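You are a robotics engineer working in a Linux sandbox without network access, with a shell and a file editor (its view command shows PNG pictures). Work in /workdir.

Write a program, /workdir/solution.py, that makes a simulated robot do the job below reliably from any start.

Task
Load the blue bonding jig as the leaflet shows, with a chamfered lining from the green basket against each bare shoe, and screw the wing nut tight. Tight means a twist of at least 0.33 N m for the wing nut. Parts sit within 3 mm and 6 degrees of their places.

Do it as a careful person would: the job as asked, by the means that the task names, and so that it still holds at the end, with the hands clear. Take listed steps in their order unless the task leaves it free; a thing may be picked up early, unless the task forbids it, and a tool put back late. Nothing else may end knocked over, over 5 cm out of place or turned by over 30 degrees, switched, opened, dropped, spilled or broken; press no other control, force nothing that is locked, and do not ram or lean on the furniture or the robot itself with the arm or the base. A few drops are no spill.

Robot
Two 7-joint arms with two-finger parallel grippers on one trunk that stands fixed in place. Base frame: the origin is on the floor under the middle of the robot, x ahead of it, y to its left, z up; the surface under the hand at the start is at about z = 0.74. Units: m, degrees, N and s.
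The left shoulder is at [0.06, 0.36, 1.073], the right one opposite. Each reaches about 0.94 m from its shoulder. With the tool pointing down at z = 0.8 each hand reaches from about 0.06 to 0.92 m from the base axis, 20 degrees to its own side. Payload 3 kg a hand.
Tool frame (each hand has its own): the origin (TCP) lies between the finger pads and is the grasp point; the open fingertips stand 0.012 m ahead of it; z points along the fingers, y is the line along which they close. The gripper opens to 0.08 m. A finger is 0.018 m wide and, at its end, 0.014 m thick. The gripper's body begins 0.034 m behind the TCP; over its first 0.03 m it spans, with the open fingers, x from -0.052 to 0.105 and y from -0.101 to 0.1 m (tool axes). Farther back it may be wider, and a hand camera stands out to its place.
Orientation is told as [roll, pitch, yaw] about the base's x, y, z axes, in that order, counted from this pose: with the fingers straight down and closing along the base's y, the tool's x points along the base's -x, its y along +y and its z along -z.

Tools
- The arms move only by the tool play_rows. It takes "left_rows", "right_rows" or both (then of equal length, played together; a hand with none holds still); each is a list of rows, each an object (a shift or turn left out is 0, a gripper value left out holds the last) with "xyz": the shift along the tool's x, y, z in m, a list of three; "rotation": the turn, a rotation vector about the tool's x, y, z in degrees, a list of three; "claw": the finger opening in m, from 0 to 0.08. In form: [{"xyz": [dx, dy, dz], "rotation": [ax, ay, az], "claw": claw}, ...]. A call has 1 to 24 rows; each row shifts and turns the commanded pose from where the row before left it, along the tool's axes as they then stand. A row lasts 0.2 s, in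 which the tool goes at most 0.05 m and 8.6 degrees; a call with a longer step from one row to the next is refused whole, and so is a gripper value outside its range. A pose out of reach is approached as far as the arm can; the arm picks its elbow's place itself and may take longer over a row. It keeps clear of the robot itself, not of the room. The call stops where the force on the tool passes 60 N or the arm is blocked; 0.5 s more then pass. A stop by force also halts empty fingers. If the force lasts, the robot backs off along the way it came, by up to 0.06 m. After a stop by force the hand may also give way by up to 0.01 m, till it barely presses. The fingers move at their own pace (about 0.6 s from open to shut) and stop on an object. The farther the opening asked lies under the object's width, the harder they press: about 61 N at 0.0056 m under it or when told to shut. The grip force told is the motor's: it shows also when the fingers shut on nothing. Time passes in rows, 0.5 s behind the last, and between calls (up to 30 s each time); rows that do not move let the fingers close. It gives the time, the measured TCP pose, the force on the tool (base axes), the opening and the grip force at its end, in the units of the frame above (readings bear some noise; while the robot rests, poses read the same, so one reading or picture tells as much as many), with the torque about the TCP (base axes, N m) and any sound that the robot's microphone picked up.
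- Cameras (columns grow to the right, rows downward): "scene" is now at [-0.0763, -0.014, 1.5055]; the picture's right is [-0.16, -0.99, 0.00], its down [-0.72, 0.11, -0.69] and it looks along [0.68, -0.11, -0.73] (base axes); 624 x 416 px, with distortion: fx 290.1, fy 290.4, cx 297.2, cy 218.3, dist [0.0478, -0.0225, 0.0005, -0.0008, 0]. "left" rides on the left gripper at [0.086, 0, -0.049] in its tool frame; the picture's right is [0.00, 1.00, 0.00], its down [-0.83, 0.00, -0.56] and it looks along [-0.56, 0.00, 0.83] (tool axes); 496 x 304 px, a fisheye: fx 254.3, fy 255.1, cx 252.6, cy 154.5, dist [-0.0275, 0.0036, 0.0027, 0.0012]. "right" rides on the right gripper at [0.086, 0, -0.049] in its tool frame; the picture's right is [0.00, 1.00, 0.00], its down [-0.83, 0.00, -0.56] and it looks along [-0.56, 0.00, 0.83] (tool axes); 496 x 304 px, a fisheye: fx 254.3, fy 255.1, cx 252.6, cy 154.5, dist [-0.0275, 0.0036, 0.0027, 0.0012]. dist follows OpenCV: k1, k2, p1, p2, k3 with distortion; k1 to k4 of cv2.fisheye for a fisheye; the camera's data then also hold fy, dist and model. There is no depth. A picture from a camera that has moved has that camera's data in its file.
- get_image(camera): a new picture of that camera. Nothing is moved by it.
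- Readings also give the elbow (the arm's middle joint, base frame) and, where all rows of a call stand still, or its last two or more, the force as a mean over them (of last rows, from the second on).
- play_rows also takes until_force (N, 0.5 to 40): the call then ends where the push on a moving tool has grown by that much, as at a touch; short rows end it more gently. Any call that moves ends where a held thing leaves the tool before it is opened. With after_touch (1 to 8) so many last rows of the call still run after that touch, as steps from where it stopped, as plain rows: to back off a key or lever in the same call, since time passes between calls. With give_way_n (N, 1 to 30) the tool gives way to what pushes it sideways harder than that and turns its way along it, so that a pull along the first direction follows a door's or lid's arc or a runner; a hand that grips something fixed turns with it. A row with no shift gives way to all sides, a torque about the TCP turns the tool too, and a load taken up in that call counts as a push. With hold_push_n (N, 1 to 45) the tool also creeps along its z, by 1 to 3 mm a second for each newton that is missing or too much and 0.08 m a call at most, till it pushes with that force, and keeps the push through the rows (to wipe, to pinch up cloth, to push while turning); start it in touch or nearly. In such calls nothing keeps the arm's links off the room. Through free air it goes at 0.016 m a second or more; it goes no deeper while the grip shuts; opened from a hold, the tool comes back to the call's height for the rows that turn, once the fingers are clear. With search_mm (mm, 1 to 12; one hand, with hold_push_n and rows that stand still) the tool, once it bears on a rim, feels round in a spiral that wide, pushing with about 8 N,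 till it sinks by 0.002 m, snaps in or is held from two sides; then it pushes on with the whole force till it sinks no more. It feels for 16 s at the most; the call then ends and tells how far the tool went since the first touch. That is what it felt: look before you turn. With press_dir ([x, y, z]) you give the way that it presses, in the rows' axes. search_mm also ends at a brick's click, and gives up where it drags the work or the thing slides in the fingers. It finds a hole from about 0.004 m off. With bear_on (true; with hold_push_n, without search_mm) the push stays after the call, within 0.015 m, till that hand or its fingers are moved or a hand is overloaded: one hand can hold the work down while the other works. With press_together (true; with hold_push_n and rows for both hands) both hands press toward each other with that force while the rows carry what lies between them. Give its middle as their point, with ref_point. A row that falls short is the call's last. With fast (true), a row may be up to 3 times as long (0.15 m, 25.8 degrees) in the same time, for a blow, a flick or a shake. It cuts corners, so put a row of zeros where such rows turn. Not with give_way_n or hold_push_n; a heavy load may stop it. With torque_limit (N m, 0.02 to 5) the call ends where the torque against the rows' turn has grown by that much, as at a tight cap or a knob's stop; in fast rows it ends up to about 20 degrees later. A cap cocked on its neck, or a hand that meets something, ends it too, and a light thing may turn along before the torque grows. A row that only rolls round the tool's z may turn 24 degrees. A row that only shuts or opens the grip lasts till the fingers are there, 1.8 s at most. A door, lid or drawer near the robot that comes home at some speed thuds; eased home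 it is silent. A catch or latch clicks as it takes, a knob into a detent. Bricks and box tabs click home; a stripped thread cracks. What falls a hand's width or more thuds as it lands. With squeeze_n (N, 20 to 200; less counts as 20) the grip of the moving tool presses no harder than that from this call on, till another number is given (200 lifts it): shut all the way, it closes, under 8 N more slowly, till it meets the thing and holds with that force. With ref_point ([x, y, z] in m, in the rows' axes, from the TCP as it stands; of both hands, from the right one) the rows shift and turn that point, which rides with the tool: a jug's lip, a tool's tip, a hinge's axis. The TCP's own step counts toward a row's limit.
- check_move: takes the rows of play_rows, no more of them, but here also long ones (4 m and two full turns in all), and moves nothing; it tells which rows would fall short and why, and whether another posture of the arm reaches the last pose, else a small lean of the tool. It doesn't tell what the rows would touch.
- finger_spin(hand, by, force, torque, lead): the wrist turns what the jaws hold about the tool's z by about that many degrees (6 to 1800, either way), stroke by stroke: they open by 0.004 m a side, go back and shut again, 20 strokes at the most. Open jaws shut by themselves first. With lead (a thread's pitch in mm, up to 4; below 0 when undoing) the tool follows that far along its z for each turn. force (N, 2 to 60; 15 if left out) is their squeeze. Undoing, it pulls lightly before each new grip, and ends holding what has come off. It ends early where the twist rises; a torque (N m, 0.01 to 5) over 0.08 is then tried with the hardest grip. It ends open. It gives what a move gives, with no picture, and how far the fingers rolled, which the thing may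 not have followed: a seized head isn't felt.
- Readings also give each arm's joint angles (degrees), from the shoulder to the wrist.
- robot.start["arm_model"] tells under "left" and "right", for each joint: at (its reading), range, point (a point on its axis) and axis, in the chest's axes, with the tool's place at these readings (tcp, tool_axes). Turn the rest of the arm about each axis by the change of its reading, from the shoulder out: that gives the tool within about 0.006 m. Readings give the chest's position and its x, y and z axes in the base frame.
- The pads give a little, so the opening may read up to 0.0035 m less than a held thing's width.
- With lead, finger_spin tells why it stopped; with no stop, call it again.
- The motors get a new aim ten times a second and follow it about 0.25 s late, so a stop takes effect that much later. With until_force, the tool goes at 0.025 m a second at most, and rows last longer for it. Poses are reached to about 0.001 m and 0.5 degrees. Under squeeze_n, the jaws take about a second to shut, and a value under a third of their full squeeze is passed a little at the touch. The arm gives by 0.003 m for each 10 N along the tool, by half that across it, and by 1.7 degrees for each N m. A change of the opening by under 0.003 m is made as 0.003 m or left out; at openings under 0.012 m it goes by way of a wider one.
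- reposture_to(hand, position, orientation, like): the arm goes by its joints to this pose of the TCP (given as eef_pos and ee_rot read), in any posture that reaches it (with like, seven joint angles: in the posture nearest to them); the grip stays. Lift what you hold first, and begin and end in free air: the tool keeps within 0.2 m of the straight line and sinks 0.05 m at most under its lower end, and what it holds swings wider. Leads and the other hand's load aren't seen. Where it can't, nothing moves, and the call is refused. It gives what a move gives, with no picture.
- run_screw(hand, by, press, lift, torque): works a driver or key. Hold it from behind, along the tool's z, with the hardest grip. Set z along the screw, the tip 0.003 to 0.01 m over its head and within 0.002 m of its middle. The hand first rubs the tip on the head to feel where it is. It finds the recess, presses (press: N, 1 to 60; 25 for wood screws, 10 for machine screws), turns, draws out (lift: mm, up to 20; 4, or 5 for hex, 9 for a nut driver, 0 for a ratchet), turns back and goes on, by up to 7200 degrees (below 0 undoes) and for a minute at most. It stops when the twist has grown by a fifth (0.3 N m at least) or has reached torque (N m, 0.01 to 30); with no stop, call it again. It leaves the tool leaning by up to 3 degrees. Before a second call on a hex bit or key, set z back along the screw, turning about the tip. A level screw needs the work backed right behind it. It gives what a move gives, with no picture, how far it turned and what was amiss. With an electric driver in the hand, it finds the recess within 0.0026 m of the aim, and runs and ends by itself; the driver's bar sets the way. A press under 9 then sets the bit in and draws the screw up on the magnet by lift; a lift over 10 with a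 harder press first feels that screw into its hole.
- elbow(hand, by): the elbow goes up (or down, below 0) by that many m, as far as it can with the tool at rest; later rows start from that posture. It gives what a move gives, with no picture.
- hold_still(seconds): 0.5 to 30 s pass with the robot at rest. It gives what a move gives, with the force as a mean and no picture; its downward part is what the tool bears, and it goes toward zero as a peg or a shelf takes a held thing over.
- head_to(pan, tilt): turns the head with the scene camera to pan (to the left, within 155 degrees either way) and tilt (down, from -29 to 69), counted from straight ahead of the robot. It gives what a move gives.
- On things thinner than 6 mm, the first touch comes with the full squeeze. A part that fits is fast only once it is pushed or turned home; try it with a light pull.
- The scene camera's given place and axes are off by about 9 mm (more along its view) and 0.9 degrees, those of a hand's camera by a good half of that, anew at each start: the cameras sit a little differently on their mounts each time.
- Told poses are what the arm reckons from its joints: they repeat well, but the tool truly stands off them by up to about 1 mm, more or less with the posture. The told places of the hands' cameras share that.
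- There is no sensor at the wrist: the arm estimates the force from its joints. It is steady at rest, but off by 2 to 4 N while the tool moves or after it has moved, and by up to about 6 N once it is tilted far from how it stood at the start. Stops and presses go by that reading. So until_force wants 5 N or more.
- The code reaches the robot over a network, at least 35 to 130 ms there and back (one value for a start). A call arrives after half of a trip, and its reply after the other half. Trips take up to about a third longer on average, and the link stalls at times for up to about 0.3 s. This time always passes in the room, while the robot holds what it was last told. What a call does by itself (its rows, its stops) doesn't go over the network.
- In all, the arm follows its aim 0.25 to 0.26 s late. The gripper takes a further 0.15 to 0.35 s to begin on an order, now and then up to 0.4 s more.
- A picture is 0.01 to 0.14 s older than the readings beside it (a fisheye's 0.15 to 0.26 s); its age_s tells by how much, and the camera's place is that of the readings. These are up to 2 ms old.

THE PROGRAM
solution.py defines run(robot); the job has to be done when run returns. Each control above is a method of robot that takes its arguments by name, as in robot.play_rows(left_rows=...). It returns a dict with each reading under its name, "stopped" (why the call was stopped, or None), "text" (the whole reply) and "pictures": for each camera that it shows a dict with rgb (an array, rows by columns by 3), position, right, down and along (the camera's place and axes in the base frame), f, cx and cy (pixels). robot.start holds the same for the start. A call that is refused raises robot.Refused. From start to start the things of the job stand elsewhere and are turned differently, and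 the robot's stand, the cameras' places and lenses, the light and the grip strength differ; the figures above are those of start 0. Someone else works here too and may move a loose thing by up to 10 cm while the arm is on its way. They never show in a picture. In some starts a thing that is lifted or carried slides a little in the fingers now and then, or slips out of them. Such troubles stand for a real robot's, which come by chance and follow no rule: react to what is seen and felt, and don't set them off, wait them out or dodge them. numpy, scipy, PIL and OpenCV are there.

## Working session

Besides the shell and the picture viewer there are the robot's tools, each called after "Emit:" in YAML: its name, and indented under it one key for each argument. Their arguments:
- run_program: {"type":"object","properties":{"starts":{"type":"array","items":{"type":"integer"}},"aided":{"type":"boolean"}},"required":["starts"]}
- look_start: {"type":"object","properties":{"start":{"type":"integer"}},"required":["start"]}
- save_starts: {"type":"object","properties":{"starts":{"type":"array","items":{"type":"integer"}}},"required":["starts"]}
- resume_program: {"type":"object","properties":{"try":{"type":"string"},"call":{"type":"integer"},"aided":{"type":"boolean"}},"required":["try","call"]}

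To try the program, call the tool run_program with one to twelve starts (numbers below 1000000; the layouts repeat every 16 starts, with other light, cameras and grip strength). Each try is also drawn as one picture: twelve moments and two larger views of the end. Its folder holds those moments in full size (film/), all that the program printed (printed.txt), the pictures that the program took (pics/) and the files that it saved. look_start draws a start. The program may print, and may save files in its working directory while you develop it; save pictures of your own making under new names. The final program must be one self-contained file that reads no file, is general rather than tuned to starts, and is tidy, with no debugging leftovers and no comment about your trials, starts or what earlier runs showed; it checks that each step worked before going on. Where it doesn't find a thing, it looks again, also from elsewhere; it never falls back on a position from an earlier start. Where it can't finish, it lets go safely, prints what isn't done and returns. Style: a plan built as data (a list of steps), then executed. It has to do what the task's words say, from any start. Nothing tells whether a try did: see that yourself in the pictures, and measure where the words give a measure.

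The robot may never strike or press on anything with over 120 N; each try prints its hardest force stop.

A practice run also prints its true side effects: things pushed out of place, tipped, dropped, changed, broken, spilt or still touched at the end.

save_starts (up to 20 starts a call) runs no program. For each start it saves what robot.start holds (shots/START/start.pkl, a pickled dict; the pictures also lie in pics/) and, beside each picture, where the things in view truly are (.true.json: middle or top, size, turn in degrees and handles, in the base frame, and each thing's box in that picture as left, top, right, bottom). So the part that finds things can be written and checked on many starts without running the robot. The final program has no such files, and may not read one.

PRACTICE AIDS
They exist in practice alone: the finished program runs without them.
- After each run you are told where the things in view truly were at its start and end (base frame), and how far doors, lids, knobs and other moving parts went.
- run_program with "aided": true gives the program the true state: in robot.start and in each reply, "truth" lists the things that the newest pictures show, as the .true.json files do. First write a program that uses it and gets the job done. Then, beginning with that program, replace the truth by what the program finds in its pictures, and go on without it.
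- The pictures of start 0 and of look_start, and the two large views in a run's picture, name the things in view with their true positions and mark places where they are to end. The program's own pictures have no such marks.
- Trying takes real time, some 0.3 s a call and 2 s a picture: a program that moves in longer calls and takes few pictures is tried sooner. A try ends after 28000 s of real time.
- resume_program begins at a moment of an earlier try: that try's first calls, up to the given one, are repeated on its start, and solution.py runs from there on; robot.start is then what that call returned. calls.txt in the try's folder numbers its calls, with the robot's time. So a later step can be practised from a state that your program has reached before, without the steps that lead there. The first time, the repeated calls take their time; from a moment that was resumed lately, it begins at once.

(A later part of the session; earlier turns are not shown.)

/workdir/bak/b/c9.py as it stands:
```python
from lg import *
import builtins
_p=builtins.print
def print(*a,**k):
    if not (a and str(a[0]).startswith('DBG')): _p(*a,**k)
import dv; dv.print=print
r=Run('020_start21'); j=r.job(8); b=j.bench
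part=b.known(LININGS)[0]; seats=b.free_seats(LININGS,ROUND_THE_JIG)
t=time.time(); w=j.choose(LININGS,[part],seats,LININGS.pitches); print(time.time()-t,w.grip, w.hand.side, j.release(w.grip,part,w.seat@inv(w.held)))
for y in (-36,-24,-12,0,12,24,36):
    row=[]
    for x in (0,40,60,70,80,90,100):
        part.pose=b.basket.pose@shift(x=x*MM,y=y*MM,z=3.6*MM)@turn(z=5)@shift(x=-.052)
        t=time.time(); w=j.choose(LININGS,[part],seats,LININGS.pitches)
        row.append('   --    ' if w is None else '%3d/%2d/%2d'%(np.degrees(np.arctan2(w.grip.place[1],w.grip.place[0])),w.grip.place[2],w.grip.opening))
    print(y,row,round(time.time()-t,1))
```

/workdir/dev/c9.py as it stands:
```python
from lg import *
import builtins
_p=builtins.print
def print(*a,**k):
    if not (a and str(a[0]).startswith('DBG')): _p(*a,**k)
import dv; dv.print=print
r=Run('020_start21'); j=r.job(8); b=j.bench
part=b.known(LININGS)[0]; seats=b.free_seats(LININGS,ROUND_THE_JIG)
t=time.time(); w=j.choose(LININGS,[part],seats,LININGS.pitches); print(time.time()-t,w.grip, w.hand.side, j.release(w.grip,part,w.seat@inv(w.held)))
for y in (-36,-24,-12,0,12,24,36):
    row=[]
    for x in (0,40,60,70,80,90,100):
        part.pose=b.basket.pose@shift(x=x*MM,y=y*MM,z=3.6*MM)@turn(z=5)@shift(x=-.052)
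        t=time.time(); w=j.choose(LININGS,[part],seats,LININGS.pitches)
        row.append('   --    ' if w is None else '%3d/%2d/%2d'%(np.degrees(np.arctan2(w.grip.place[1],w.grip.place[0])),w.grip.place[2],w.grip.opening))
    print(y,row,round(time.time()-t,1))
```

```bash
cd /workdir; pkill -f c63.py; cat dev/p8_job.py
```

```text
# ---------------------------------------------------------------- doing the job

HOVER, ATTEMPTS, WOUND_BACK = 55.0, 14, 140.0
LOOSE_PARTS_HEIGHT, CLUTTER_HEIGHT = 0.029, 0.048
FEELERS = MM * np.array([(0, 0), (0, 0), (1.4, 0), (-1.4, 0), (0, 1.4), (0, -1.4)])


@dataclass
class Way:
    """How a part gets to a seat: grasp is the tool's pose at the grip, held the part's pose in the tool."""
    hand: Hand
    grip: Grip
    part: Part
    grasp: np.ndarray
    held: np.ndarray
    seat: np.ndarray


class Job:
    def __init__(self, robot):
        self.robot, self.bench = robot, Bench()
        self.hands = [Hand(robot, "right"), Hand(robot, "left")]
        self.active, self.scene = None, None
        self.way, self.holding = None, False
        self.failures = []          # ways that ended in trouble
        self.pushes = []            # pushes that have been made
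        self.troubles = Trouble, robot.Refused, ValueError, IndexError      # the last two: a fit with nothing to go by

    # ------------------------------------------------------------ getting about

    def travel(self, hand, goal, load=None, opening=None):
        """Rise, cross at the least height that clears everything, and come down on the goal."""
        bench, start, boxes = self.bench, hand.aim, hand_boxes(max(hand.opening, opening or 0), 0)
        if load is not None:
            boxes = np.concatenate([boxes, [[load.min(0), load.max(0)]]])
        clouds = bench.clouds(margin=7.0)

        def clear(pose):
            unseen = LOOSE_PARTS_HEIGHT if bench.from_stud(pose[:3, 3]) < 0.26 else CLUTTER_HEIGHT
            return (np.isfinite(hand.strain(pose, 12)) and lowest(pose, boxes) > bench.table + unseen
                    and lowest(pose, BODY_BOXES) > bench.table + CLUTTER_HEIGHT
                    and np.isfinite(crowding(pose, boxes, clouds)))

        bearing = hand.bearing((start[:3, 3] + goal[:3, 3]) / 2)
        detours = [[]] + [[tool_pose((*(hand.shoulder[:2] + polar(away, bearing)), 0), yaw_of(like))]
                          for away in (0.55, 0.42) for like in (start, goal)]
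        heights = bench.table + np.arange(0.06 if load is None else 0.044, 0.33, 0.009)
        for detour, height in itertools.product(detours, heights):
            stops = [at_least(pose, height) for pose in (start, *detour, goal)]
            if all(map(clear, stops)) and all(clear(p) for a, b in zip(stops, stops[1:]) for p in hand.path(a, b, 15)):
                hand.move(*stops, goal, stride=STRIDE if load is None else LOADED_STRIDE, opening=opening)
                return
        raise Trouble(f"the {hand.side} hand has no clear way")

    def unwind(self, hand):
        """Bring an arm that has wound itself up back to its first posture, high over the table."""
        if hand.wound_up():
            with suppress(Trouble):
                hand.move(at_least(hand.aim, self.bench.table + 0.27), stride=LOADED_STRIDE)
            hand.reposture()
            print("DBG unwound", hand.joints)

    def reluctance(self, hand):
        """What it costs to change to a hand; much, if its camera could not be calibrated."""
        return 2 * (hand is not self.active) + (not hand.calibrated) * (1.5 + 20 * hand.calibrations)

    def use(self, hand):
        """Make this the hand at work: the other one goes aside, and this one's camera is calibrated."""
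        if self.active:
            self.unwind(self.active)
        if self.active not in (None, hand):
            self.travel(self.active, self.active.park)
        self.active = hand
        if not hand.calibrated:
            self.calibrate(hand)

    def viewpoint(self, hand, target, distance, yaw, pitch):
        """The cost and the pose of the best look at a target, near this heading (from the arm's) and pitch."""
        bench, boxes, clouds = self.bench, hand_boxes(OPEN), self.bench.clouds(margin=15.0)

        def hindrance(pose):
            if lowest(pose, boxes) < bench.table + 0.088:
                return np.inf
            return crowding(pose, boxes, clouds) + 3 * bench.screened(target, (pose @ hand.camera)[:3, 3])

        poses = [(0.03 * abs(y) + 0.1 * abs(p) + hand.strain(pose), pose)
                 for y in (0, 25, -25, 50, -50) for p in (0, -10, -20, -30, -40) if pitch + p > -26
                 for pose in [hand.looking_at(target, distance, hand.bearing(target) + yaw + y, pitch + p)]]
        return cheapest(poses, hindrance)

    # ------------------------------------------------------------ finding things

    def get_bearings(self):
        """Put both arms aside and find the jig, the basket and the leaflets with the head's camera."""
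        for hand in self.hands:
            hand.move(hand.park, opening=OPEN)
        pan, tilt = self.robot.start["head pan, tilt"]
        for turned in (0, 30, -30, 60, -60):
            if turned:
                self.robot.head_to(pan=pan + turned, tilt=tilt)
            self.scene = View(self.robot.get_image(camera="scene")["pictures"]["scene"])
            jig = find_blue_plate(self.scene, Map((0.6, 0), 0.7, 0.003), TABLE_GUESS + PLATE_THICK * MM)
            if jig is not None:
                self.bench.set_jig(jig)
                self.map_room()
                return
        raise Trouble("the blue jig was not found")

    def map_room(self):
        """Place the basket and the leaflets by the head's picture, shifted so that its jig falls on the known one."""
        bench, jig = self.bench, self.bench.jig[:3, 3]
        shown = find_blue_plate(self.scene, Map(jig, 0.2, 0.003), jig[2])
        if shown is not None:
            self.scene.pose = shift(*(jig - shown[:3, 3])) @ self.scene.pose
        beyond = np.linalg.norm(jig[:2] - self.scene.pose[:2, 3])
        bench.boards = find_boards(self.scene, Map(jig, 0.8, 0.003), bench.table, beyond)
        guess, = scan(self.scene, Map(jig, 0.5, 0.004), BASKET, BASKETS.tint, bench.table, np.arange(0, 180, 3), 1)
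        bench.basket = Part(BASKETS, guess)

    def calibrate(self, hand):
        """Look at the jig from several sides to learn where it is and how the hand's camera truly sits."""
        bench, first = self.bench, not any(h.calibrated for h in self.hands)
        views, spotted, guess = [], [], bench.jig
        hand.calibrations += 1
        for distance, yaw, pitch in ((0.21, 0, 25), (0.17, -75, 22), (0.17, 0, -15), (0.17, 75, 22), (0.17, 60, -5),
                                     (0.19, -45, 0), (0.24, 30, 15), (0.24, -30, 15)):
            pose = self.viewpoint(hand, guess[:3, 3] + 0.01 * UP, distance, yaw, pitch)[1]
            if pose is None or len(views) == 5:
                continue
            self.travel(hand, pose, opening=OPEN)
            view = hand.look()
            unsure = first and not views
            if unsure:
                plate = find_blue_plate(view, Map(guess[:3, 3], 0.16, 0.002), guess[2, 3])
                guess = guess if plate is None else plate
            others = [(p.kind.shape, p.pose) for p in bench.placed]
            support, jig = spot_jig(view, guess, others, (0, 90, 180, 270) if unsure else (0,))
            if support > 0.6:
                views, spotted, guess = views + [view], spotted + [jig], level(jig)
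        if len(views) < 3:
            raise Trouble(f"the {hand.side} camera does not make out the jig")
        hand.mount, jig = calibrate(views, spotted)
        hand.calibrated = True
        print("DBG calibrated", hand.side, len(views), as_six(hand.mount), as_six(jig))
        if first:
            bench.set_jig(jig)
            self.map_room()

    def find_basket(self):
        self.bench.basket.quality = 0.0
        self.survey({BASKETS: 1}, self.bench.basket.middle)

    def take_stock(self):
        self.use(self.hands[0])
        self.find_basket()
        self.survey({SHOES: 3, RINGS: 1, CONES: 1, WASHERS: 1, NUTS: 1})

    def look_at(self, spot, distance, yaw, pitch):
        """A view of a spot by the hand that has it easier, or None if neither gets there."""
        looks = [(cost + 2 * self.reluctance(hand), hand, pose) for hand in self.hands
                 for cost, pose in [self.viewpoint(hand, spot, distance, yaw, pitch)] if pose is not None]
        if looks:
            _, hand, pose = min(looks, key=lambda look: look[0])
            self.use(hand)
            with suppress(Trouble):
                self.travel(hand, pose, opening=OPEN)
                return hand.look()
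        return None

    def survey(self, wanted, near=None):
        """Look over the table, outward from a place, till as many of each kind are known as wanted."""
        bench = self.bench
        missing = lambda: [kind for kind, count in wanted.items() if len(bench.known(kind)) < count]
        away = bench.jig[:3, 3] - bench.basket.middle
        spots = bench.spots_round(bench.jig[:3, 3] + 0.13 * away / np.linalg.norm(away) if near is None else near)
        for yaw, distance in ((0, 0.27), (60, 0.22), (-60, 0.22)):
            views = []
            for spot in spots[:40 if yaw == 0 else 9]:
                if not missing():
                    return
                if not any(v.shows_well(spot) for v in views) and (view := self.look_at(spot, distance, yaw, 22)):
                    views.append(view)
                    for kind in missing():
                        bench.notice(view, kind)
                    print("DBG survey", spot, [(p.kind.name, round(p.quality, 2)) for p in bench.loose])
            if missing() and yaw == 0:      # a doubtful sighting may stand in the missing part's place
                bench.loose = [part for part in bench.loose if part.quality > SURE]

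    def search(self):
        """Look for the part that has gone astray: round its last place from three sides, then all over the table."""
        bench, lost = self.bench, self.bench.astray
        if lost.kind is LININGS:
            self.find_basket()
        for spot in bench.spots_round(lost.middle)[:9]:
            views = [view for yaw in (-50, 0, 50) if (view := self.look_at(spot, 0.22, yaw, 22 - abs(yaw) / 3))]
            if len(views) > 1:
                if lost.kind is WASHERS and bench.rest is not None:
                    bench.rest = bench.rest_in(views, bench.rest[:3, 3], 40, bench.bodies(), bench.rest)
                bench.notice_fallen(views, spot)
            for view in views:
                if bench.astray:
                    bench.notice(view, lost.kind)
            if not bench.astray:
                return
        self.survey({lost.kind: len(bench.known(lost.kind)) + 1}, lost.middle)
        bench.astray = None

    def find(self, kind):
        """The parts of a kind to choose from; one that lies on the jig goes first."""
        bench = self.bench
        if not bench.astray and not bench.known(kind):
            self.survey({kind: 1}, bench.basket.middle if kind is LININGS else None)
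            if not bench.known(kind):
                bench.astray = Part(kind, bench.basket.pose if kind is LININGS else bench.jig)
        if bench.astray:
            self.search()
        if not bench.known(kind):
            raise Hopeless(f"no {kind.name} was found")
        return [part for part in bench.known(kind) if bench.from_stud(part.cloud).min() < 0.065] or bench.known(kind)

    # ------------------------------------------------------------ choosing a way

    def grasp_cost(self, hand, grip, part, grasp):
        boxes = hand_boxes(grip.opening, grip.width)
        cost = self.bench.table_cost(grasp, boxes) + 0.1 * hand.strain(raised(grasp, HOVER), 8)
        if not np.isfinite(cost) or gap(grasp, BODY_BOXES, part.cloud) < 4:
            return np.inf
        way_in = (gap(raised(grasp, by), hand_boxes(grip.opening), part.cloud) for by in (0, 6, 12))
        if lean(part.pose) > 10 and min(way_in) < 0.5:
            return np.inf
        cost += 8 * min(self.bench.screened(part.cloud[::20], (raised(grasp, 12) @ hand.camera)[:3, 3]), 0.6)
        for failed in self.failures:
            cost += 3 * (failed.hand is hand) * np.exp(-np.sum((as_six(inv(failed.grasp) @ grasp) / 25) ** 2))
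        clouds = self.bench.clouds(without=part)
        return cost + crowding(grasp, boxes, clouds) + 2 * max(2.5 - gap(grasp, boxes, clouds[-1][0]), 0)

    def release(self, grip, part, tool):
        """The cost of letting a part go with the tool at this pose, and how far (mm) above it that has to be."""
        bench, fall, boxes = self.bench, part.kind.fall, hand_boxes(grip.loose, grip.width)
        if not np.isfinite(bench.table_cost(raised(tool, fall), boxes)):
            return np.inf, fall
        clouds = bench.clouds(without=part)
        cost = lambda by, clouds: bench.table_cost(raised(tool, by), boxes) + crowding(raised(tool, by), boxes, clouds)
        free = lambda by: np.isfinite(cost(by, clouds))
        low, high = 0.0, 0.0 if free(0) else fall
        if not free(high):
            return np.inf, fall
        while high - low > 0.6:
            low, high = (low, (low + high) / 2) if free((low + high) / 2) else ((low + high) / 2, high)
        return 0.12 * high + cost(high, clouds[:-1]), high

    def best_seat(self, hand, grip, part, seats, twist):
        """The cost of putting a held part on the easiest seat, and that seat; the wrist is now at this twist."""
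        twist, weight = (WOUND_BACK, 0.05) if part.kind is NUTS else (twist, 0.003)
        ends = [(hand.strain(seat @ grip.pose), seat) for place in seats for seat in part.kind.spun(place)]
        ends = [(cost + weight * abs(hand.twist(seat @ grip.pose) - twist), seat)
                for cost, seat in ends if np.isfinite(cost)]
        return cheapest(ends, lambda seat: self.release(grip, part, seat @ grip.pose)[0])

    def chooser(self, grips, parts):
        """A function that gives the easiest way to bring one of the parts to one of some seats, or None."""
        @cache
        def best_grasp(hand, grip):
            costs, motions = grip.slack
            grasps = [(hand.strain(grasp) + cost, (part, grasp))
                      for part in parts for pose in part.kind.spun(part.pose) @ grip.pose if pose[2, 2] < 0
                      for cost, grasp in zip(costs, pose @ motions)]
            return cheapest(grasps, lambda item: self.grasp_cost(hand, grip, *item))

        def choose(seats):
            ways = {}

            def effort(option):
                hand, grip = option
                if all((seat @ grip.pose)[2, 2] >= 0 for seat in seats):
                    return np.inf
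                taking, taken = best_grasp(hand, grip)
                if taken is None:
                    return np.inf
                putting, seat = self.best_seat(hand, grip, taken[0], seats, hand.twist(taken[1]))
                ways[option] = Way(hand, grip, *taken, inv(grip.pose), seat)
                return taking + putting

            options = [(self.reluctance(hand) + grip.cost, (hand, grip)) for hand in self.hands for grip in grips]
< truncated lines 288-365 >
...[i] for i in slowly], openings[slowly], hold_push_n=TOUCH,
                          press_dir=(-poses[0][2, :3]).tolist())
                hand.aim = hand.pose
            else:
                hand.play([hand.aim @ inv(poses[0]) @ pose for pose in poses], until_force=TOUCH)
            print("DBG shoved", (hand.pose - poses[-1])[:3, 3] / MM, hand.force, hand.opening)
            thing.pose = shift(*push.by) @ thing.pose
        hand.move(raised(hand.aim, HOVER), stride=NEAR_STRIDE)
        hand.grip(OPEN)

    def make_room(self, part, seats):
        """Push the basket away from a part that no hand can take, or else the part toward where one can."""
        bench = self.bench

        @cache
        def outlook(*by):
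            pushed = lambda count: replace(part, pose=shift(*np.multiply(count, by)) @ part.pose)
            return 20 * next((count for count in (1, 2) if self.way_for([pushed(count)], seats)), 3) - 20

        bench.lose(part)
        if self.shove(bench.basket, bench.ways_aside(part)):
            bench.loose = [other for other in bench.loose if not bench.in_basket(other.middle, RIM_OUTSIDE)]
            self.find_basket()
        else:
            self.shove(bench.astray, bench.ways_out(part), outlook)

    # ------------------------------------------------------------ taking and putting

    def approach(self, kind, seats):
        """Bring a hand over a part that is still where it was seen; returns its way and if that leads to the jig."""
        for _ in range(5):
            parts = self.find(kind)
            if not (found := self.way_for(parts, seats)):
                self.make_room(parts[0], seats)
                raise Trouble(f"no hand can bring the {kind.name} to its seat")
            way, direct = found
            self.way, hand, grip, part = way, way.hand, way.grip, way.part
            self.use(hand)
            before = part.pose
            self.travel(hand, raised(way.grasp, HOVER), opening=grip.opening)
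            if self.bench.look_again(hand.look(), part):
                way.grasp, moved = part.pose @ inv(before) @ way.grasp, max(misfit(kind, part.pose, before))
                if moved < 1 or (moved < 15 and np.isfinite(self.grasp_cost(hand, grip, part, way.grasp))):
                    return way, direct
        raise Trouble(f"the {kind.name} is not where it was seen")

    def pick(self, way):
        """Take a part; from here on its place counts as unknown, till it is seen again."""
        hand, grip, part, name = way.hand, way.grip, way.part, way.part.kind.name
        hold = inv(part.pose) @ way.grasp
        top = (part.cloud[:, 2].max() - lowest(way.grasp, hand_boxes(grip.opening))) / MM
        hand.move(raised(way.grasp, top + 5), stride=15)
        self.bench.lose(part)
        if not self.bench.look_closely(hand.look(), part):
            raise Trouble(f"the {name} has moved")
        hand.trim(raised(part.pose @ hold, top + 3))
        left = hand.lower((hand.pose[2, 3] - (part.pose @ hold)[2, 3]) / MM)
        print("DBG grasp off", as_six(inv(part.pose @ hold) @ hand.pose), left)
        if left > 1.5:
            raise Trouble(f"the fingers met something at the {name}")
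        hand.grip(grip.width - 8)
        print("DBG width", hand.opening)
        if not grip.holds(hand.opening):
            raise Trouble(f"the grip missed the {name}")
        self.holding = True
        hand.move(raised(hand.aim, 22), stride=5)
        self.check_hold(way)

    def check_hold(self, way):
        """Feel whether the part is still in the fingers; if not, it lies on the way since it was last felt."""
        part, now = self.bench.astray, way.hand.pose @ way.held
        if not way.grip.holds(way.hand.opening):
            part.pose, self.holding = shift(*(now - part.pose)[:3, 3] / 2) @ part.pose, False
            raise Trouble(f"the {part.kind.name} slipped from the fingers")
        part.pose = now

    def carry_to(self, way, height):
        load = carry(way.held, way.part.kind.shape.points)
        self.travel(way.hand, raised(way.seat @ inv(way.held), height), load)
        self.check_hold(way)

    def see_hold(self, way):
        """Measure how the part sits in the fingers; returns the view and whether the part shows in it."""
        view = way.hand.look()
        held = self.bench.held_in(view, way.part.kind, way.grip)
        way.held = way.held if held is None else held
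        return view, held is not None

    def line_up(self, way, aside):
        """Measure the held part against the jig and bring it just over its seat; returns the tool's seated pose."""
        hand, kind = way.hand, way.part.kind
        for _ in range(3):
            view, seen = self.see_hold(way)
            if not seen:
                raise Trouble(f"the {kind.name} is not seen in the fingers")
            jig = self.bench.jig_in(view, [(kind.shape, view.tool @ way.held)])
            goal = level(jig) @ inv(self.bench.jig) @ way.seat @ inv(way.held) @ shift(*aside)
            off = as_six(inv(goal) @ raised(hand.pose, (goal[2, 3] - hand.pose[2, 3]) / MM))
            print("DBG line up", as_six(inv(self.bench.jig) @ jig), off)
            if np.linalg.norm(off[:3]) < 4 and np.linalg.norm(off[3:]) < 4:
                break
            hand.move(raised(goal, kind.entry + 8), stride=NEAR_STRIDE)
        hand.trim(raised(goal, kind.entry + 3))
        self.check_hold(way)
        return goal

    def feel_in(self, way):
        """Lower a held part onto its seat, again a little aside if it catches; returns the tool's seated pose."""
        hand, kind = way.hand, way.part.kind
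        for aside in FEELERS[:, ::-1] if kind is LININGS else FEELERS:
            goal = self.line_up(way, aside)
            above = lambda: (hand.pose[2, 3] - goal[2, 3]) / MM
            end = THREAD_LENGTH - 3 if kind is NUTS else self.release(way.grip, way.part, goal)[1] + 0.3
            hand.lower(above() - end, until=TOUCH if kind is NUTS else FIRM_TOUCH)
            print("DBG lowered", end, above(), hand.force)
            if above() < (THREAD_LENGTH + 2.2 if kind is NUTS else max(kind.fall, end + 1.2) + 0.8):
                return goal
            hand.move(raised(goal, kind.entry + 8), stride=5)
        raise Trouble(f"the {kind.name} does not go onto its seat")

    def let_go(self, hand, grip):
        hand.grip(grip.loose)
        self.holding = False
        hand.move(raised(hand.aim, 15), stride=5, opening=grip.loose)
        hand.move(raised(hand.aim, HOVER - 15), opening=OPEN)

    def set_aside(self, way):
        """Set the part down on the table, to take it anew."""
        hand = way.hand
        self.carry_to(way, 30)
        self.see_hold(way)
        goal = way.seat @ inv(way.held)
        hand.move(raised(goal, 28), stride=NEAR_STRIDE)
        hand.lower(28 - self.release(way.grip, way.part, goal)[1])
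        self.bench.tilted += [way.seat] if lean(way.seat) > 1 else []
        self.let_go(hand, way.grip)

    def fetch(self, kind, seats):
        """Take a part with a grip that brings it to a free seat; on the way it may be set down and taken anew."""
        for _ in range(4):
            way, direct = self.approach(kind, self.bench.free_seats(kind, seats))
            self.pick(way)
            if direct:
                self.carry_to(way, kind.entry + 9)
                return way
            self.set_aside(way)
        raise Trouble(f"no grip brings the {kind.name} to its seat")

    def confirm(self, hand, kind, seat):
        """Check, from more sides if in doubt, that a part sits on its seat; one seen off it counts as loose again."""
        bench, target, views = self.bench, carry(seat, kind.shape.middle), []
        facing, side = yaw_of(hand.aim) - hand.bearing(target), -np.copysign(80, hand.twist(hand.aim))
        for turned in (0, side, -side):
            if turned:
                pose = self.viewpoint(hand, target, 0.16, facing + turned, 5)[1]
                if pose is None:
                    continue
                self.travel(hand, pose, opening=OPEN)
            views.append(hand.look())
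            part, (distance, angle) = bench.seated_in(views, kind, seat)
            print("DBG seated", kind.name, round(part.quality, 2), as_six(inv(seat) @ part.pose), distance, angle)
            seated = part.quality > 0.45 and distance < 3.5 and angle < 4.2
            if seated and (turned or not kind.perches):
                break
        if not seated:
            if part.quality > 0.6:
                bench.add(part)
            raise Trouble(f"the {kind.name} is not on its seat")
        bench.placed.append(Part(kind, seat, part.quality))
        bench.astray, bench.tilted = None, []

    def load(self, kind, seats):
        """Put a part on a free seat; one that has fallen onto it stays, and one caught on a rib is pushed home."""
        for part, seat in itertools.product(self.find(kind), self.bench.free_seats(kind, seats)):
            off = max(misfit(kind, part.pose, seat))
            if off < 3.5 or (kind.perches and off < 14 and 3 < lean(part.pose) < 10
                             and self.shove(part, self.bench.ways_home(part))):
                self.bench.lose(part)
                self.confirm(self.active, kind, seat)
                return
        way = self.fetch(kind, seats)
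        self.feel_in(way)
        self.let_go(way.hand, way.grip)
        self.confirm(way.hand, kind, way.seat)

    # ------------------------------------------------------------ the wing nut

    def start_thread(self, kind, seats):
        """Set the nut on the stud, unless it has fallen onto it, and give it its first turn under a light push."""
        for part in self.find(kind):
            if self.bench.from_stud(part.pose[:3, 3]) < 3 * MM and lean(part.pose) < 5:
                self.bench.lose(part)
                self.confirm(self.active, kind, level(part.pose))
                return
        way = self.fetch(kind, seats)
        hand = way.hand
        seated = self.feel_in(way)[2, 3]
        stud, start, stroke = (hand.pose @ way.held)[:3, 3], raised(hand.aim, -1.5), hand.twist(hand.aim) + 90
        hand.play([about(stud, turn(z=-angle)) @ raised(start, -PITCH * angle / 360)
                   for angle in np.linspace(0, stroke, int(stroke / SWING) + 2)], torque_limit=JAMMED)
        print("DBG nut started", (hand.pose[2, 3] - seated) / MM, hand.force, hand.moment)
        nut = shift(*way.seat[:3, 3]) @ shift(z=hand.pose[2, 3] - seated) @ turn(z=heading(hand.pose @ way.held))
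        self.let_go(hand, way.grip)
        self.confirm(hand, kind, nut)

    def tighten(self):
        """Turn the nut, half a turn a stroke, till the twist has risen twice at the same place."""
        hand, bench, nut = self.active, self.bench, self.bench.placed[-1]
        seat, wide = bench.jig @ shift(z=NUT_SEAT * MM), BY_THE_WINGS.opening
        tools = [nut.pose @ turn(z=angle) @ BY_THE_HUB.pose for angle in (0, 180)]
        tool = min(tools, key=lambda pose: abs(hand.twist(pose) - 40))
        self.travel(hand, raised(tool, 24), opening=wide)
        if hand.lower((hand.pose[2, 3] - tool[2, 3]) / MM) > 2:
            raise Trouble("the fingers met something at the wing nut")
        hand.trim(tool)
        height, stops = (nut.pose[2, 3] - seat[2, 3]) / MM, 0
        while stops < 2:
            if height < -4.5:
                raise Trouble("the wing nut does not come tight")
            hand.grip(0)
            if not BY_THE_HUB.holds(hand.opening):
                raise Trouble("the grip missed the wing nut")
            before = hand.twist(hand.pose)
            stopped = hand.roll(60 if stops else before + 90, 2.6 if stops else 23 if height > 4 else SWING,
                                PITCH * (height > 0), torque_limit=TIGHT)
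            stroke = before - hand.twist(hand.pose)
            print("DBG stroke", round(height, 1), round(stroke), hand.force, hand.moment, round(hand.opening, 1))
            if stopped and "torque" not in stopped:
                raise Trouble(f"the turn was held up: {stopped}")
            height -= PITCH * stroke / 360
            stops = 0 if not stopped else stops + 1 if stroke < 15 else 1
            nut.pose = about(seat[:3, 3], turn(z=-stroke)) @ raised(nut.pose, -PITCH * stroke / 360)
            if stops < 2 and hand.twist(hand.pose) < -45:
                hand.grip(wide)
                hand.roll(-180)
        self.let_go(hand, BY_THE_WINGS)
        bench.placed.remove(nut)
        part, (distance, _) = bench.seated_in([hand.look()], NUTS, seat)
        bench.placed.append(part)
        print("DBG tight", round(part.quality, 2), as_six(inv(seat) @ part.pose), distance)
        if height > 3 and (part.quality < 0.45 or distance > 3):
            raise Hopeless("the wing nut jams before it is down")

    # ------------------------------------------------------------ carrying out the plan

    def recover(self):
        """After a trouble: set down what the hand still holds, and bring the hand into free air."""
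        hand, way, holding = self.active, self.way, self.holding
        self.way, self.holding = None, False
        self.failures += [way] if way else []
        if hand is None:
            return
        if holding:
            self.bench.astray.pose = hand.pose @ way.held
        hand.move(raised(hand.aim, 10 if holding else 0), stride=5)
        if holding and way.grip.holds(hand.opening):
            self.unwind(hand)
            seats = (self.best_seat(hand, way.grip, way.part, places, hand.twist(hand.aim))[1]
                     for places in self.bench.free_places(way.part))
            way.seat = next((seat for seat in seats if seat is not None), way.part.pose)
            self.set_aside(way)
        else:
            hand.grip(way.grip.opening if way else hand.opening + 14)
            hand.move(at_least(raised(hand.aim, 5), self.bench.table + 0.11), stride=NEAR_STRIDE)

    def carry_out(self, action, *arguments):
        """Do one step of the plan, with new attempts after troubles; returns whether it is done."""
        troubled = False
        for _ in range(ATTEMPTS):
            try:
                if troubled:
                    self.recover()
                getattr(self, action)(*arguments)
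                self.way = None
                return True
            except self.troubles as trouble:
                print(f"Trouble: {trouble}.")
                troubled = True
                if isinstance(trouble, Hopeless):
                    break
        return False

    def withdraw(self):
        """Let go of everything and put the arm aside."""
        for _ in range(3):
            try:
                self.recover()
                if self.active:
                    self.unwind(self.active)
                    self.travel(self.active, self.active.park, opening=OPEN)
                return
            except self.troubles as trouble:
                print(f"Trouble: {trouble}.")
```

```bash
cd /workdir; cat c63.py; cat cs.py; cat build.sh final.sh; wc -l dev/p*.py
```

```text
#!/bin/bash
cd /workdir; cat dev/p[0-9]*_*.py dev/devrun.py dev/$1.py > solution.py
if [ -n "$2" ]; then sed -i "s/^RESUME = None/RESUME = ('$2', $3)/" solution.py; python -c "
import pickle; print('resume call', pickle.load(open('runs/$2/log.pkl','rb'))['states'][$3][0])"; fi
python -c "import solution"
python dev/lint.py
#!/bin/bash
cd /workdir; cat dev/p[0-9]*_*.py | grep -v 'print("DBG' > solution.py
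python -c "import solution"; python dev/lint.py; wc solution.py; awk 'length>120' solution.py | wc -l
     8 dev/p0_doc.py
   218 dev/p1_geom.py
    36 dev/p2_models.py
   214 dev/p3_vision.py
   229 dev/p4_find.py
   229 dev/p5_hand.py
   213 dev/p6_kinds.py
   401 dev/p7_bench.py
   656 dev/p8_job.py
     9 dev/p9_run.py
  2213 totalcat: c63.py: No such file or directory
cat: cs.py: No such file or directory
```

```bash
cd /workdir; sed -n 286,368p dev/p8_job.py; cd dev; cat c63.py; cat cs.py; cat t13.py; cat t3.py; cat devrun.py
```

```text
            options = [(self.reluctance(hand) + grip.cost, (hand, grip)) for hand in self.hands for grip in grips]
            option = cheapest(options, effort)[1]
            print("DBG choose", option[0].side, as_six(option[1].pose @ shift(z=0.012))[:3], option[1].opening, "lean", *(round(lean(p)) for p in (ways[option].part.pose, ways[option].seat, ways[option].grasp @ DOWN, ways[option].seat @ option[1].pose @ DOWN))) if option and parts[0].quality else 0
            return ways.get(option)

        return choose

    def way_for(self, parts, seats):
        """A way to a seat on the jig or else to a better place on the table, and which it is; None if there is none."""
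        kind = parts[0].kind
        choose = self.chooser(kind.grips, [part for part in parts if lean(part.pose) < 10])
        if way := (kind is LININGS and choose(seats[:1])) or choose(seats):
            return way, True
        for part in sorted(parts, key=lambda part: lean(part.pose)):
            choose = self.chooser([*kind.grips, *kind.other_grips], [part])
            for places in self.bench.free_places(part):
                while way := choose(places):
                    if lean(way.seat) > 1 or self.chooser(kind.grips, [Part(kind, way.seat)])(seats):
                        return way, False
                    places = [place for place in places if misfit(kind, place, way.seat)[1] > 1]
        return None

    # ------------------------------------------------------------ pushing

    def stroke(self, thing, push, turned, clouds):
        """The cost of a push with the tool turned this way, and the hand with its poses and openings along it.

        While one finger drags a part over the basket's bottom, the other stays at the wall and holds the basket back.
        """
        bench, length, found = self.bench, np.linalg.norm(push.by) / MM, (np.inf, None)
        corner = -np.sign(turned[2, :3].round(2)) * FINGER_BOXES[0, 1] * MM
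        start, way = shift(*push.place) @ turned @ shift(*-corner), push.by / length
        pries, gone = push.drags and bench.in_basket(thing.middle), np.linspace(0, length + 4, 10)
        if pries and abs(start[:3, 0] @ way) > 0.1 * MM:
            return found
        while not push.drags and gap(start, hand_boxes(0), thing.cloud) < 2.5:
            start = shift(*-3 * way) @ start
        hand = min(self.hands, key=lambda hand: self.reluctance(hand) + hand.strain(start))
        for first in range(0, 45 if pries else 1, 4):
            cost, openings = self.reluctance(hand), first + pries * gone
            poses = [shift(*by * way) @ start @ shift(y=-np.copysign(opening / 2 * MM, start[:3, 1] @ way))
                     for by, opening in zip(gone, openings)]
            for i, by in itertools.product((0, 9, 4), (-4 * push.drags, 25)):
                pose, boxes = raised(poses[i], by), hand_boxes(openings[i])
                cost += (hand.strain(pose) + bench.table_cost(pose, boxes) + crowding(pose, boxes, clouds)) / 6
                if np.isinf(cost):
                    return found
            found = cost, (hand, poses, openings)
        return found

    def shove(self, thing, pushes, outlook=lambda *by: 0):
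        """Give a thing the easiest push, counting what its shift costs afterward; returns whether a hand could."""
        clouds = [(points, margin / 2) for points, margin in self.bench.clouds(without=thing, margin=1.5)]
        stroke = cache(lambda push, angles: self.stroke(thing, push, tool_pose((0, 0, 0), *angles), clouds))

        @cache
        def best_angles(push):
            options = [(0.1 * (abs(pitch) + abs(roll)), (yaw, pitch, roll))
                       for yaw in np.degrees(np.arctan2(push.by[1], push.by[0])) + np.arange(0, 360, 15)
                       for pitch in (0, 10, -10, 22, -22, 32) for roll in (0, 10, -10, 20, -20, 23, -23, 26, -26)]
            return cheapest(options, lambda angles: stroke(push, angles)[0])

        def effort(push):
            cost = best_angles(push)[0] + 30 * sum(map(push.is_like, self.pushes))
            return cost + outlook(*push.by) if np.isfinite(cost) else cost

        if push := cheapest([(push.cost, push) for push in pushes], effort)[1]:
            self.make_stroke(thing, push, *stroke(push, best_angles(push)[1])[1])
        return push is not None

    def make_stroke(self, thing, push, hand, poses, openings):
        print("DBG shove", thing.kind.name, hand.side, push.drags, push.by / MM, openings[[0, -1]], as_six(poses[0])[:3], yaw_and_tilt(poses[0]))
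        self.pushes.append(push)
        self.use(hand)
        self.travel(hand, raised(poses[0], 25), opening=openings[0])
        if hand.lower(25) < 1:
            if push.drags:
                slowly = np.repeat(range(len(poses)), [9] + [2] * (len(poses) - 1))
                hand.play([poses[i] for i in slowly], openings[slowly], hold_push_n=TOUCH,
                          press_dir=(-poses[0][2, :3]).tolist())
                hand.aim = hand.pose
            else:
                hand.play([hand.aim @ inv(poses[0]) @ pose for pose in poses], until_force=TOUCH)
# coverage: parts fallen on the table near their pick place or round the jig
exec(open('cs.py').read())
LAY={}
for n in ['043_start%d'%s for s in range(61,68)]+['046_start%d'%s for s in (68,69,70,71,73,74,77)]+['039_start%d'%s for s in (56,59,60)]: LAY[int(n.split('start')[1])%16]=n
class Stop(Exception): pass
RUNS={}
def sample(seed):
    rng=np.random.default_rng(seed); l=seed%16
    if l not in RUNS: RUNS[l]=Run(LAY[l]); RUNS[l].log=RUNS[l].log[:1]
    r=RUNS[l]; step=8 if seed>=1000 else rng.choice([s for s in (2,3,4,5,6,7,8,9,10,11) if s in r.states]); kind,seats=PLAN[step][2:]
    j=r.job(step); b=j.bench
    near=kind is not LININGS and rng.random()<0.5
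    known=b.known(kind); p0=known[rng.integers(len(known))] if known else None
    if p0: b.loose.remove(p0)
    solids=b.solids(); solids=solids[solids[:,2]<b.table+0.07]; tree=cKDTree(solids)
    inside=seed>=1000
    for _ in range(500):
        rests=[UPRIGHT,*kind.rests]+([turn(y=180)] if kind is SHOES else []); rest=rests[rng.integers(len(rests))]
        c=p0.middle[:2]+rng.normal(0,0.04,2) if near else b.jig[:2,3]+polar(rng.uniform(0.085,0.16),rng.uniform(0,360))
        if inside:
            t=kind.lying(turn(z=rng.choice([0,90,180,270])+rng.normal(0,25))@rest); e=carry(t,kind.shape.points); c=rng.normal(0,(0.09,0.055))
            c=np.clip(c,-np.array([0.117,0.071])-e.min(0)[:2],np.array([0.117,0.071])-e.max(0)[:2]); p=Part(kind,b.basket.pose@shift(*c,0)@t,1.5); p.pose[2,3]+=b.table+0.003-p.cloud[:,2].min(); break
        p=Part(kind,shift(*c,b.table)@kind.lying(turn(z=rng.uniform(0,360))@rest),1.5); cl=p.cloud
        if b.in_basket(cl,(0.119,0.073)).any() or (np.abs(carry(inv(b.jig),cl)[:,:2]).max(1)<0.074)[cl[:,2]<b.jig[2,3]].any() or tree.query(cl)[0].min()<0.0025: continue
        if any(q.overlap(p)>0.02 for q in b.loose): continue
        break
    b.loose.append(p); j.find=lambda kind:[p]
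    return j,p,seats,f"{seed} L{l} s{step} {kind.name} {'near' if near else 'jig'} lean {lean(p.pose):.0f} up {p.pose[2,0]:.0f} along {wrap(np.degrees(np.arctan2(*(inv(b.basket.pose)@p.pose)[1::-1,1])),180):.0f} jig{(carry(inv(b.jig),p.middle)[:2]/MM).round()} bas{(carry(inv(b.basket.pose),p.middle)[:2]/MM).round()}"
if __name__=='__main__':
  seeds=eval(sys.argv[1])
  for seed in seeds:
    j,p,seats,s=sample(seed); b=j.bench; kind=p.kind; t=time.time(); s+=' :: '
    def use(h): f=sys._getframe(1).f_locals; raise Stop(f['push'],f['thing'],f['openings'])
    j.use=use
    for n in range(6):
        found=j.way_for([p],b.free_seats(kind,seats))
        if found: s+=f"OK {'direct' if found[1] else 'regrip'}"; break
        try: j.make_room(p,b.free_seats(kind,seats)); s+='FAIL'; break
        except Stop as e:
            P,thing,op=e.args; push=P.by
            if thing is b.basket:
                b.loose=[o for o in b.loose if not b.in_basket(o.middle)]; b.basket.pose=shift(*push)@b.basket.pose; b.basket_pushed=True; s+='BASKET '
            else: p.pose=shift(*push*0.9)@p.pose; s+=(f'pry{op[0]:.0f} ' if op[-1] else 'drag ' if P.drags else 'shove ')
            b.loose.append(p); b.astray=None
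    else: s+='FAIL(loop)'
    print(s,round(time.time()-t),flush=True)
exec(open('/workdir/dev/c9.py').read().split("r=Run(")[0])
K={k.name:k for k in (SHOES,RINGS,LININGS,CONES,WASHERS,NUTS,BASKETS)}
def mkview(rec):
    p=dict(rec['pic']); p['rgb']=cv2.imdecode(p['rgb'],-1); v=View(p,rec['mount']); v.tool=rec['tool']; v.i=rec['i']
    v.fingers=[(FINGER,v.tool@turn(z=s)@shift(y=rec['opening']*MM/2)) for s in (0,180)]; return v
def mkbench(s):
    class J: bench=Bench(); hands=[]
    load_state(J,s); return J.bench
def cases(what,pat='*'):
    for f in sorted(glob.glob(f'/workdir/dev/cases/{pat}.pkl')):
        for c in pickle.load(open(f,'rb'))[what]: yield f.split('/')[-1][:-4],c
def overlay(v,bodies,others=(),scale=4,pad=25):
    im=cv2.resize(gain(v.rgb.astype(np.uint8)[:,:,::-1],1.2),None,fx=scale,fy=scale,interpolation=cv2.INTER_CUBIC); P=[]
    for (shape,pose),c in zip(bodies,((0,255,0),(255,0,255),(255,255,0))):
        m=Match(v,v.pose,shape,pose,[*others,*v.fingers],2.0); px=v.project(carry(pose,m.points)); P.append(px)
        for q in px: cv2.circle(im,tuple(((q+0.5)*scale).astype(int)),1,c,-1)
    P=np.vstack(P); c=(P.min(0)+P.max(0))/2; h=max(np.ptp(P,axis=0))/2+pad
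    im=cv2.getRectSubPix(im,(int(2*h*scale),)*2,tuple(c*scale))
    return cv2.resize(im,(520,520))[::-1,::-1]


RESUME = None
def run(robot):
    import pickle, time, traceback
    np.set_printoptions(precision=1, suppress=True, linewidth=170, legacy="1.25")
    rec, states = Recorder(robot), {}
    try:
        job = Job(rec); b = job.bench
        job.get_bearings(); job.take_stock()
        def drag(part, direction):
            kind, before, known = part.kind, part.middle, [p for p in b.known(part.kind) if p is not part]
            basket, rest = b.basket.pose, b.rest
            b.lose(part); b.homes = {}
            ways = [(c - 200 * (push @ direction) / np.linalg.norm(push) / np.linalg.norm(direction), at, push) for c, at, push in b.ways_out(part, lambda p: True) if at[2] > part.cloud[:, 2].max()]
            ok = job.shove(b.astray, ways); job.search()
            part, = [p for p in b.known(kind) if p not in known]
            print("DRAG", kind.name, ok, "moved", (part.middle - before) / MM, "lean", round(lean(part.pose)), "basket", as_six(inv(basket) @ b.basket.pose)[[0, 1, 5]], "rest", as_six(inv(rest) @ b.rest)[[0, 1, 5]], "in basket", carry(inv(b.basket.pose), part.middle)[:2] / MM)
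            return part
        for kind in (SHOES, NUTS, CONES, WASHERS):
            p = b.known(kind)[0]; drag(p, p.middle - b.jig[:3, 3])
        way, _ = job.approach(LININGS, b.free_seats(LININGS, ROUND_THE_JIG)); job.pick(way); h = way.hand
        h.move(raised(h.aim, 70)); h.move(h.aim @ turn(x=40)); h.grip(30); h.move(raised(h.aim @ turn(x=-40), 20)); job.holding = False
        known = b.known(LININGS); job.search(); p, = [p for p in b.known(LININGS) if p not in known]
        print("dropped", lean(p.pose), carry(inv(b.basket.pose), p.middle) / MM)
        for _ in range(3):
            corner = carry(b.basket.pose, np.sign(carry(inv(b.basket.pose), p.middle)) * (0.105, 0.07, 0))
            p = drag(p, corner - p.middle)
        seats = b.free_seats(LININGS, ROUND_THE_JIG)
        for _ in range(4):
            states[50 + _] = rec.n, dump_state(job)
            if job.way_for([p], seats): print("can take"); break
            job.make_room(p, seats); job.search(); p, = [p for p in b.known(LININGS) if p not in known]
            print("room", lean(p.pose), carry(inv(b.basket.pose), p.middle) / MM)
    except Exception:
        print(traceback.format_exc()[-380:])
    finally:
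        states[99] = rec.n, dump_state(job)
        pickle.dump(dict(log=rec.log, states=states), open("log.pkl", "wb"))


RESUME = None
def run(robot):
    import pickle, time, traceback
    np.set_printoptions(precision=2, suppress=True, linewidth=170, legacy="1.25")
    rec, states, first = Recorder(robot), {}, 0
    try:
        if RESUME:
            old = pickle.load(open(f"/workdir/runs/{RESUME[0]}/log.pkl", "rb")); first = RESUME[1]
            rec.n = old["states"][first][0]; rec.log = old["log"][:rec.n + 1]; rec.start = unstrip(rec.log[0][2]); states = {k: v for k, v in old["states"].items() if k < first}
        job = Job(rec)
        if RESUME: load_state(job, old["states"][first][1])
        if first == 99: first = max(states)
        result = "ALL DONE"
        for i, (words, *step) in list(enumerate(PLAN))[first:]:
            states[i] = rec.n, dump_state(job)
            print("== step", i, words, "call", rec.n, "cpu", round(time.process_time()))
            if not job.carry_out(*step):
                result = "NOT DONE " + words; break
        states[99] = rec.n, dump_state(job)
        job.withdraw()
    except Exception:
        print(traceback.format_exc()); result = "CRASH " + traceback.format_exc()[-300:]
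    finally:
        pickle.dump(dict(log=rec.log, states=states), open("log.pkl", "wb"))
    print(result)


import builtins
_LOG = []
def print(*a):
    line = " ".join(map(str, a)); _LOG.append(line)
    open("dbg.txt", "a").write(line + "\n")
    if not line.startswith(("DBG", "==", "   [")): builtins.print(line[:400])


class Recorder:
    def __init__(self, robot):
        self.robot, self.start, self.Refused, self.log, self.n = robot, robot.start, robot.Refused, [], 0
        self.log.append(("start", {}, self.strip(robot.start)))

    @staticmethod
    def strip(r):
        r = dict(r)
        r["pictures"] = {k: {a: (cv2.imencode(".png", b)[1] if a == "rgb" else b) for a, b in p.items()} for k, p in r.get("pictures", {}).items()}
        return r

    def __getattr__(self, name):
        def call(**kw):
            r = getattr(self.robot, name)(**kw)
            self.n += 1
            self.log.append((name, kw, self.strip(r)))
            if r.get("stopped"): print("   [%d] stopped:" % self.n, r["stopped"])
            if name == "get_image": print("   [%d] picture" % self.n)
            odd = [l for l in r.get("text", "").splitlines() if not l.startswith(("left_", "right_", "chest", "head", "time", "taken", "left joints", "right joints", "stopped"))]
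            if odd: print("   [%d]" % self.n, odd)
            return r
        return call


def dump_state(job):
    b = job.bench
    P = lambda p: p and (p.kind.name, p.pose, p.quality, p.tumbled)
    return dict(jig=b.jig, table=b.table, basket=P(b.basket), rest=b.rest, boards=b.boards, loose=[P(p) for p in b.loose], placed=[P(p) for p in b.placed],
                ground=list(b.ground), astray=P(b.astray), active=job.active and job.active.side, hands=[(h.mount, h.calibrated, h.aim, h.pose, h.opening) for h in job.hands])


def load_state(job, s):
    b = job.bench
    K = {k.name: k for k in (SHOES, RINGS, LININGS, CONES, WASHERS, NUTS, BASKETS)}
    P = lambda p: p and Part(K[p[0]], *p[1:])
    b.jig, b.table, b.basket, b.rest, b.boards, b.ground = s["jig"], s["table"], P(s["basket"]), s["rest"], s["boards"], list(s.get("ground", s.get("vacated")))
    b.astray = P(s.get("astray"))
    b.loose, b.placed = [P(p) for p in s["loose"]], [P(p) for p in s["placed"]]
    for h, x in zip(job.hands, s["hands"]):
        h.mount, h.calibrated, h.aim, h.pose, h.opening = x
        if h.side == s["active"]: job.active = h


def unstrip(r):
    r = dict(r)
    r["pictures"] = {k: {a: (cv2.imdecode(b, -1) if a == "rgb" else b) for a, b in p.items()} for k, p in r.get("pictures", {}).items()}
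    return r
```

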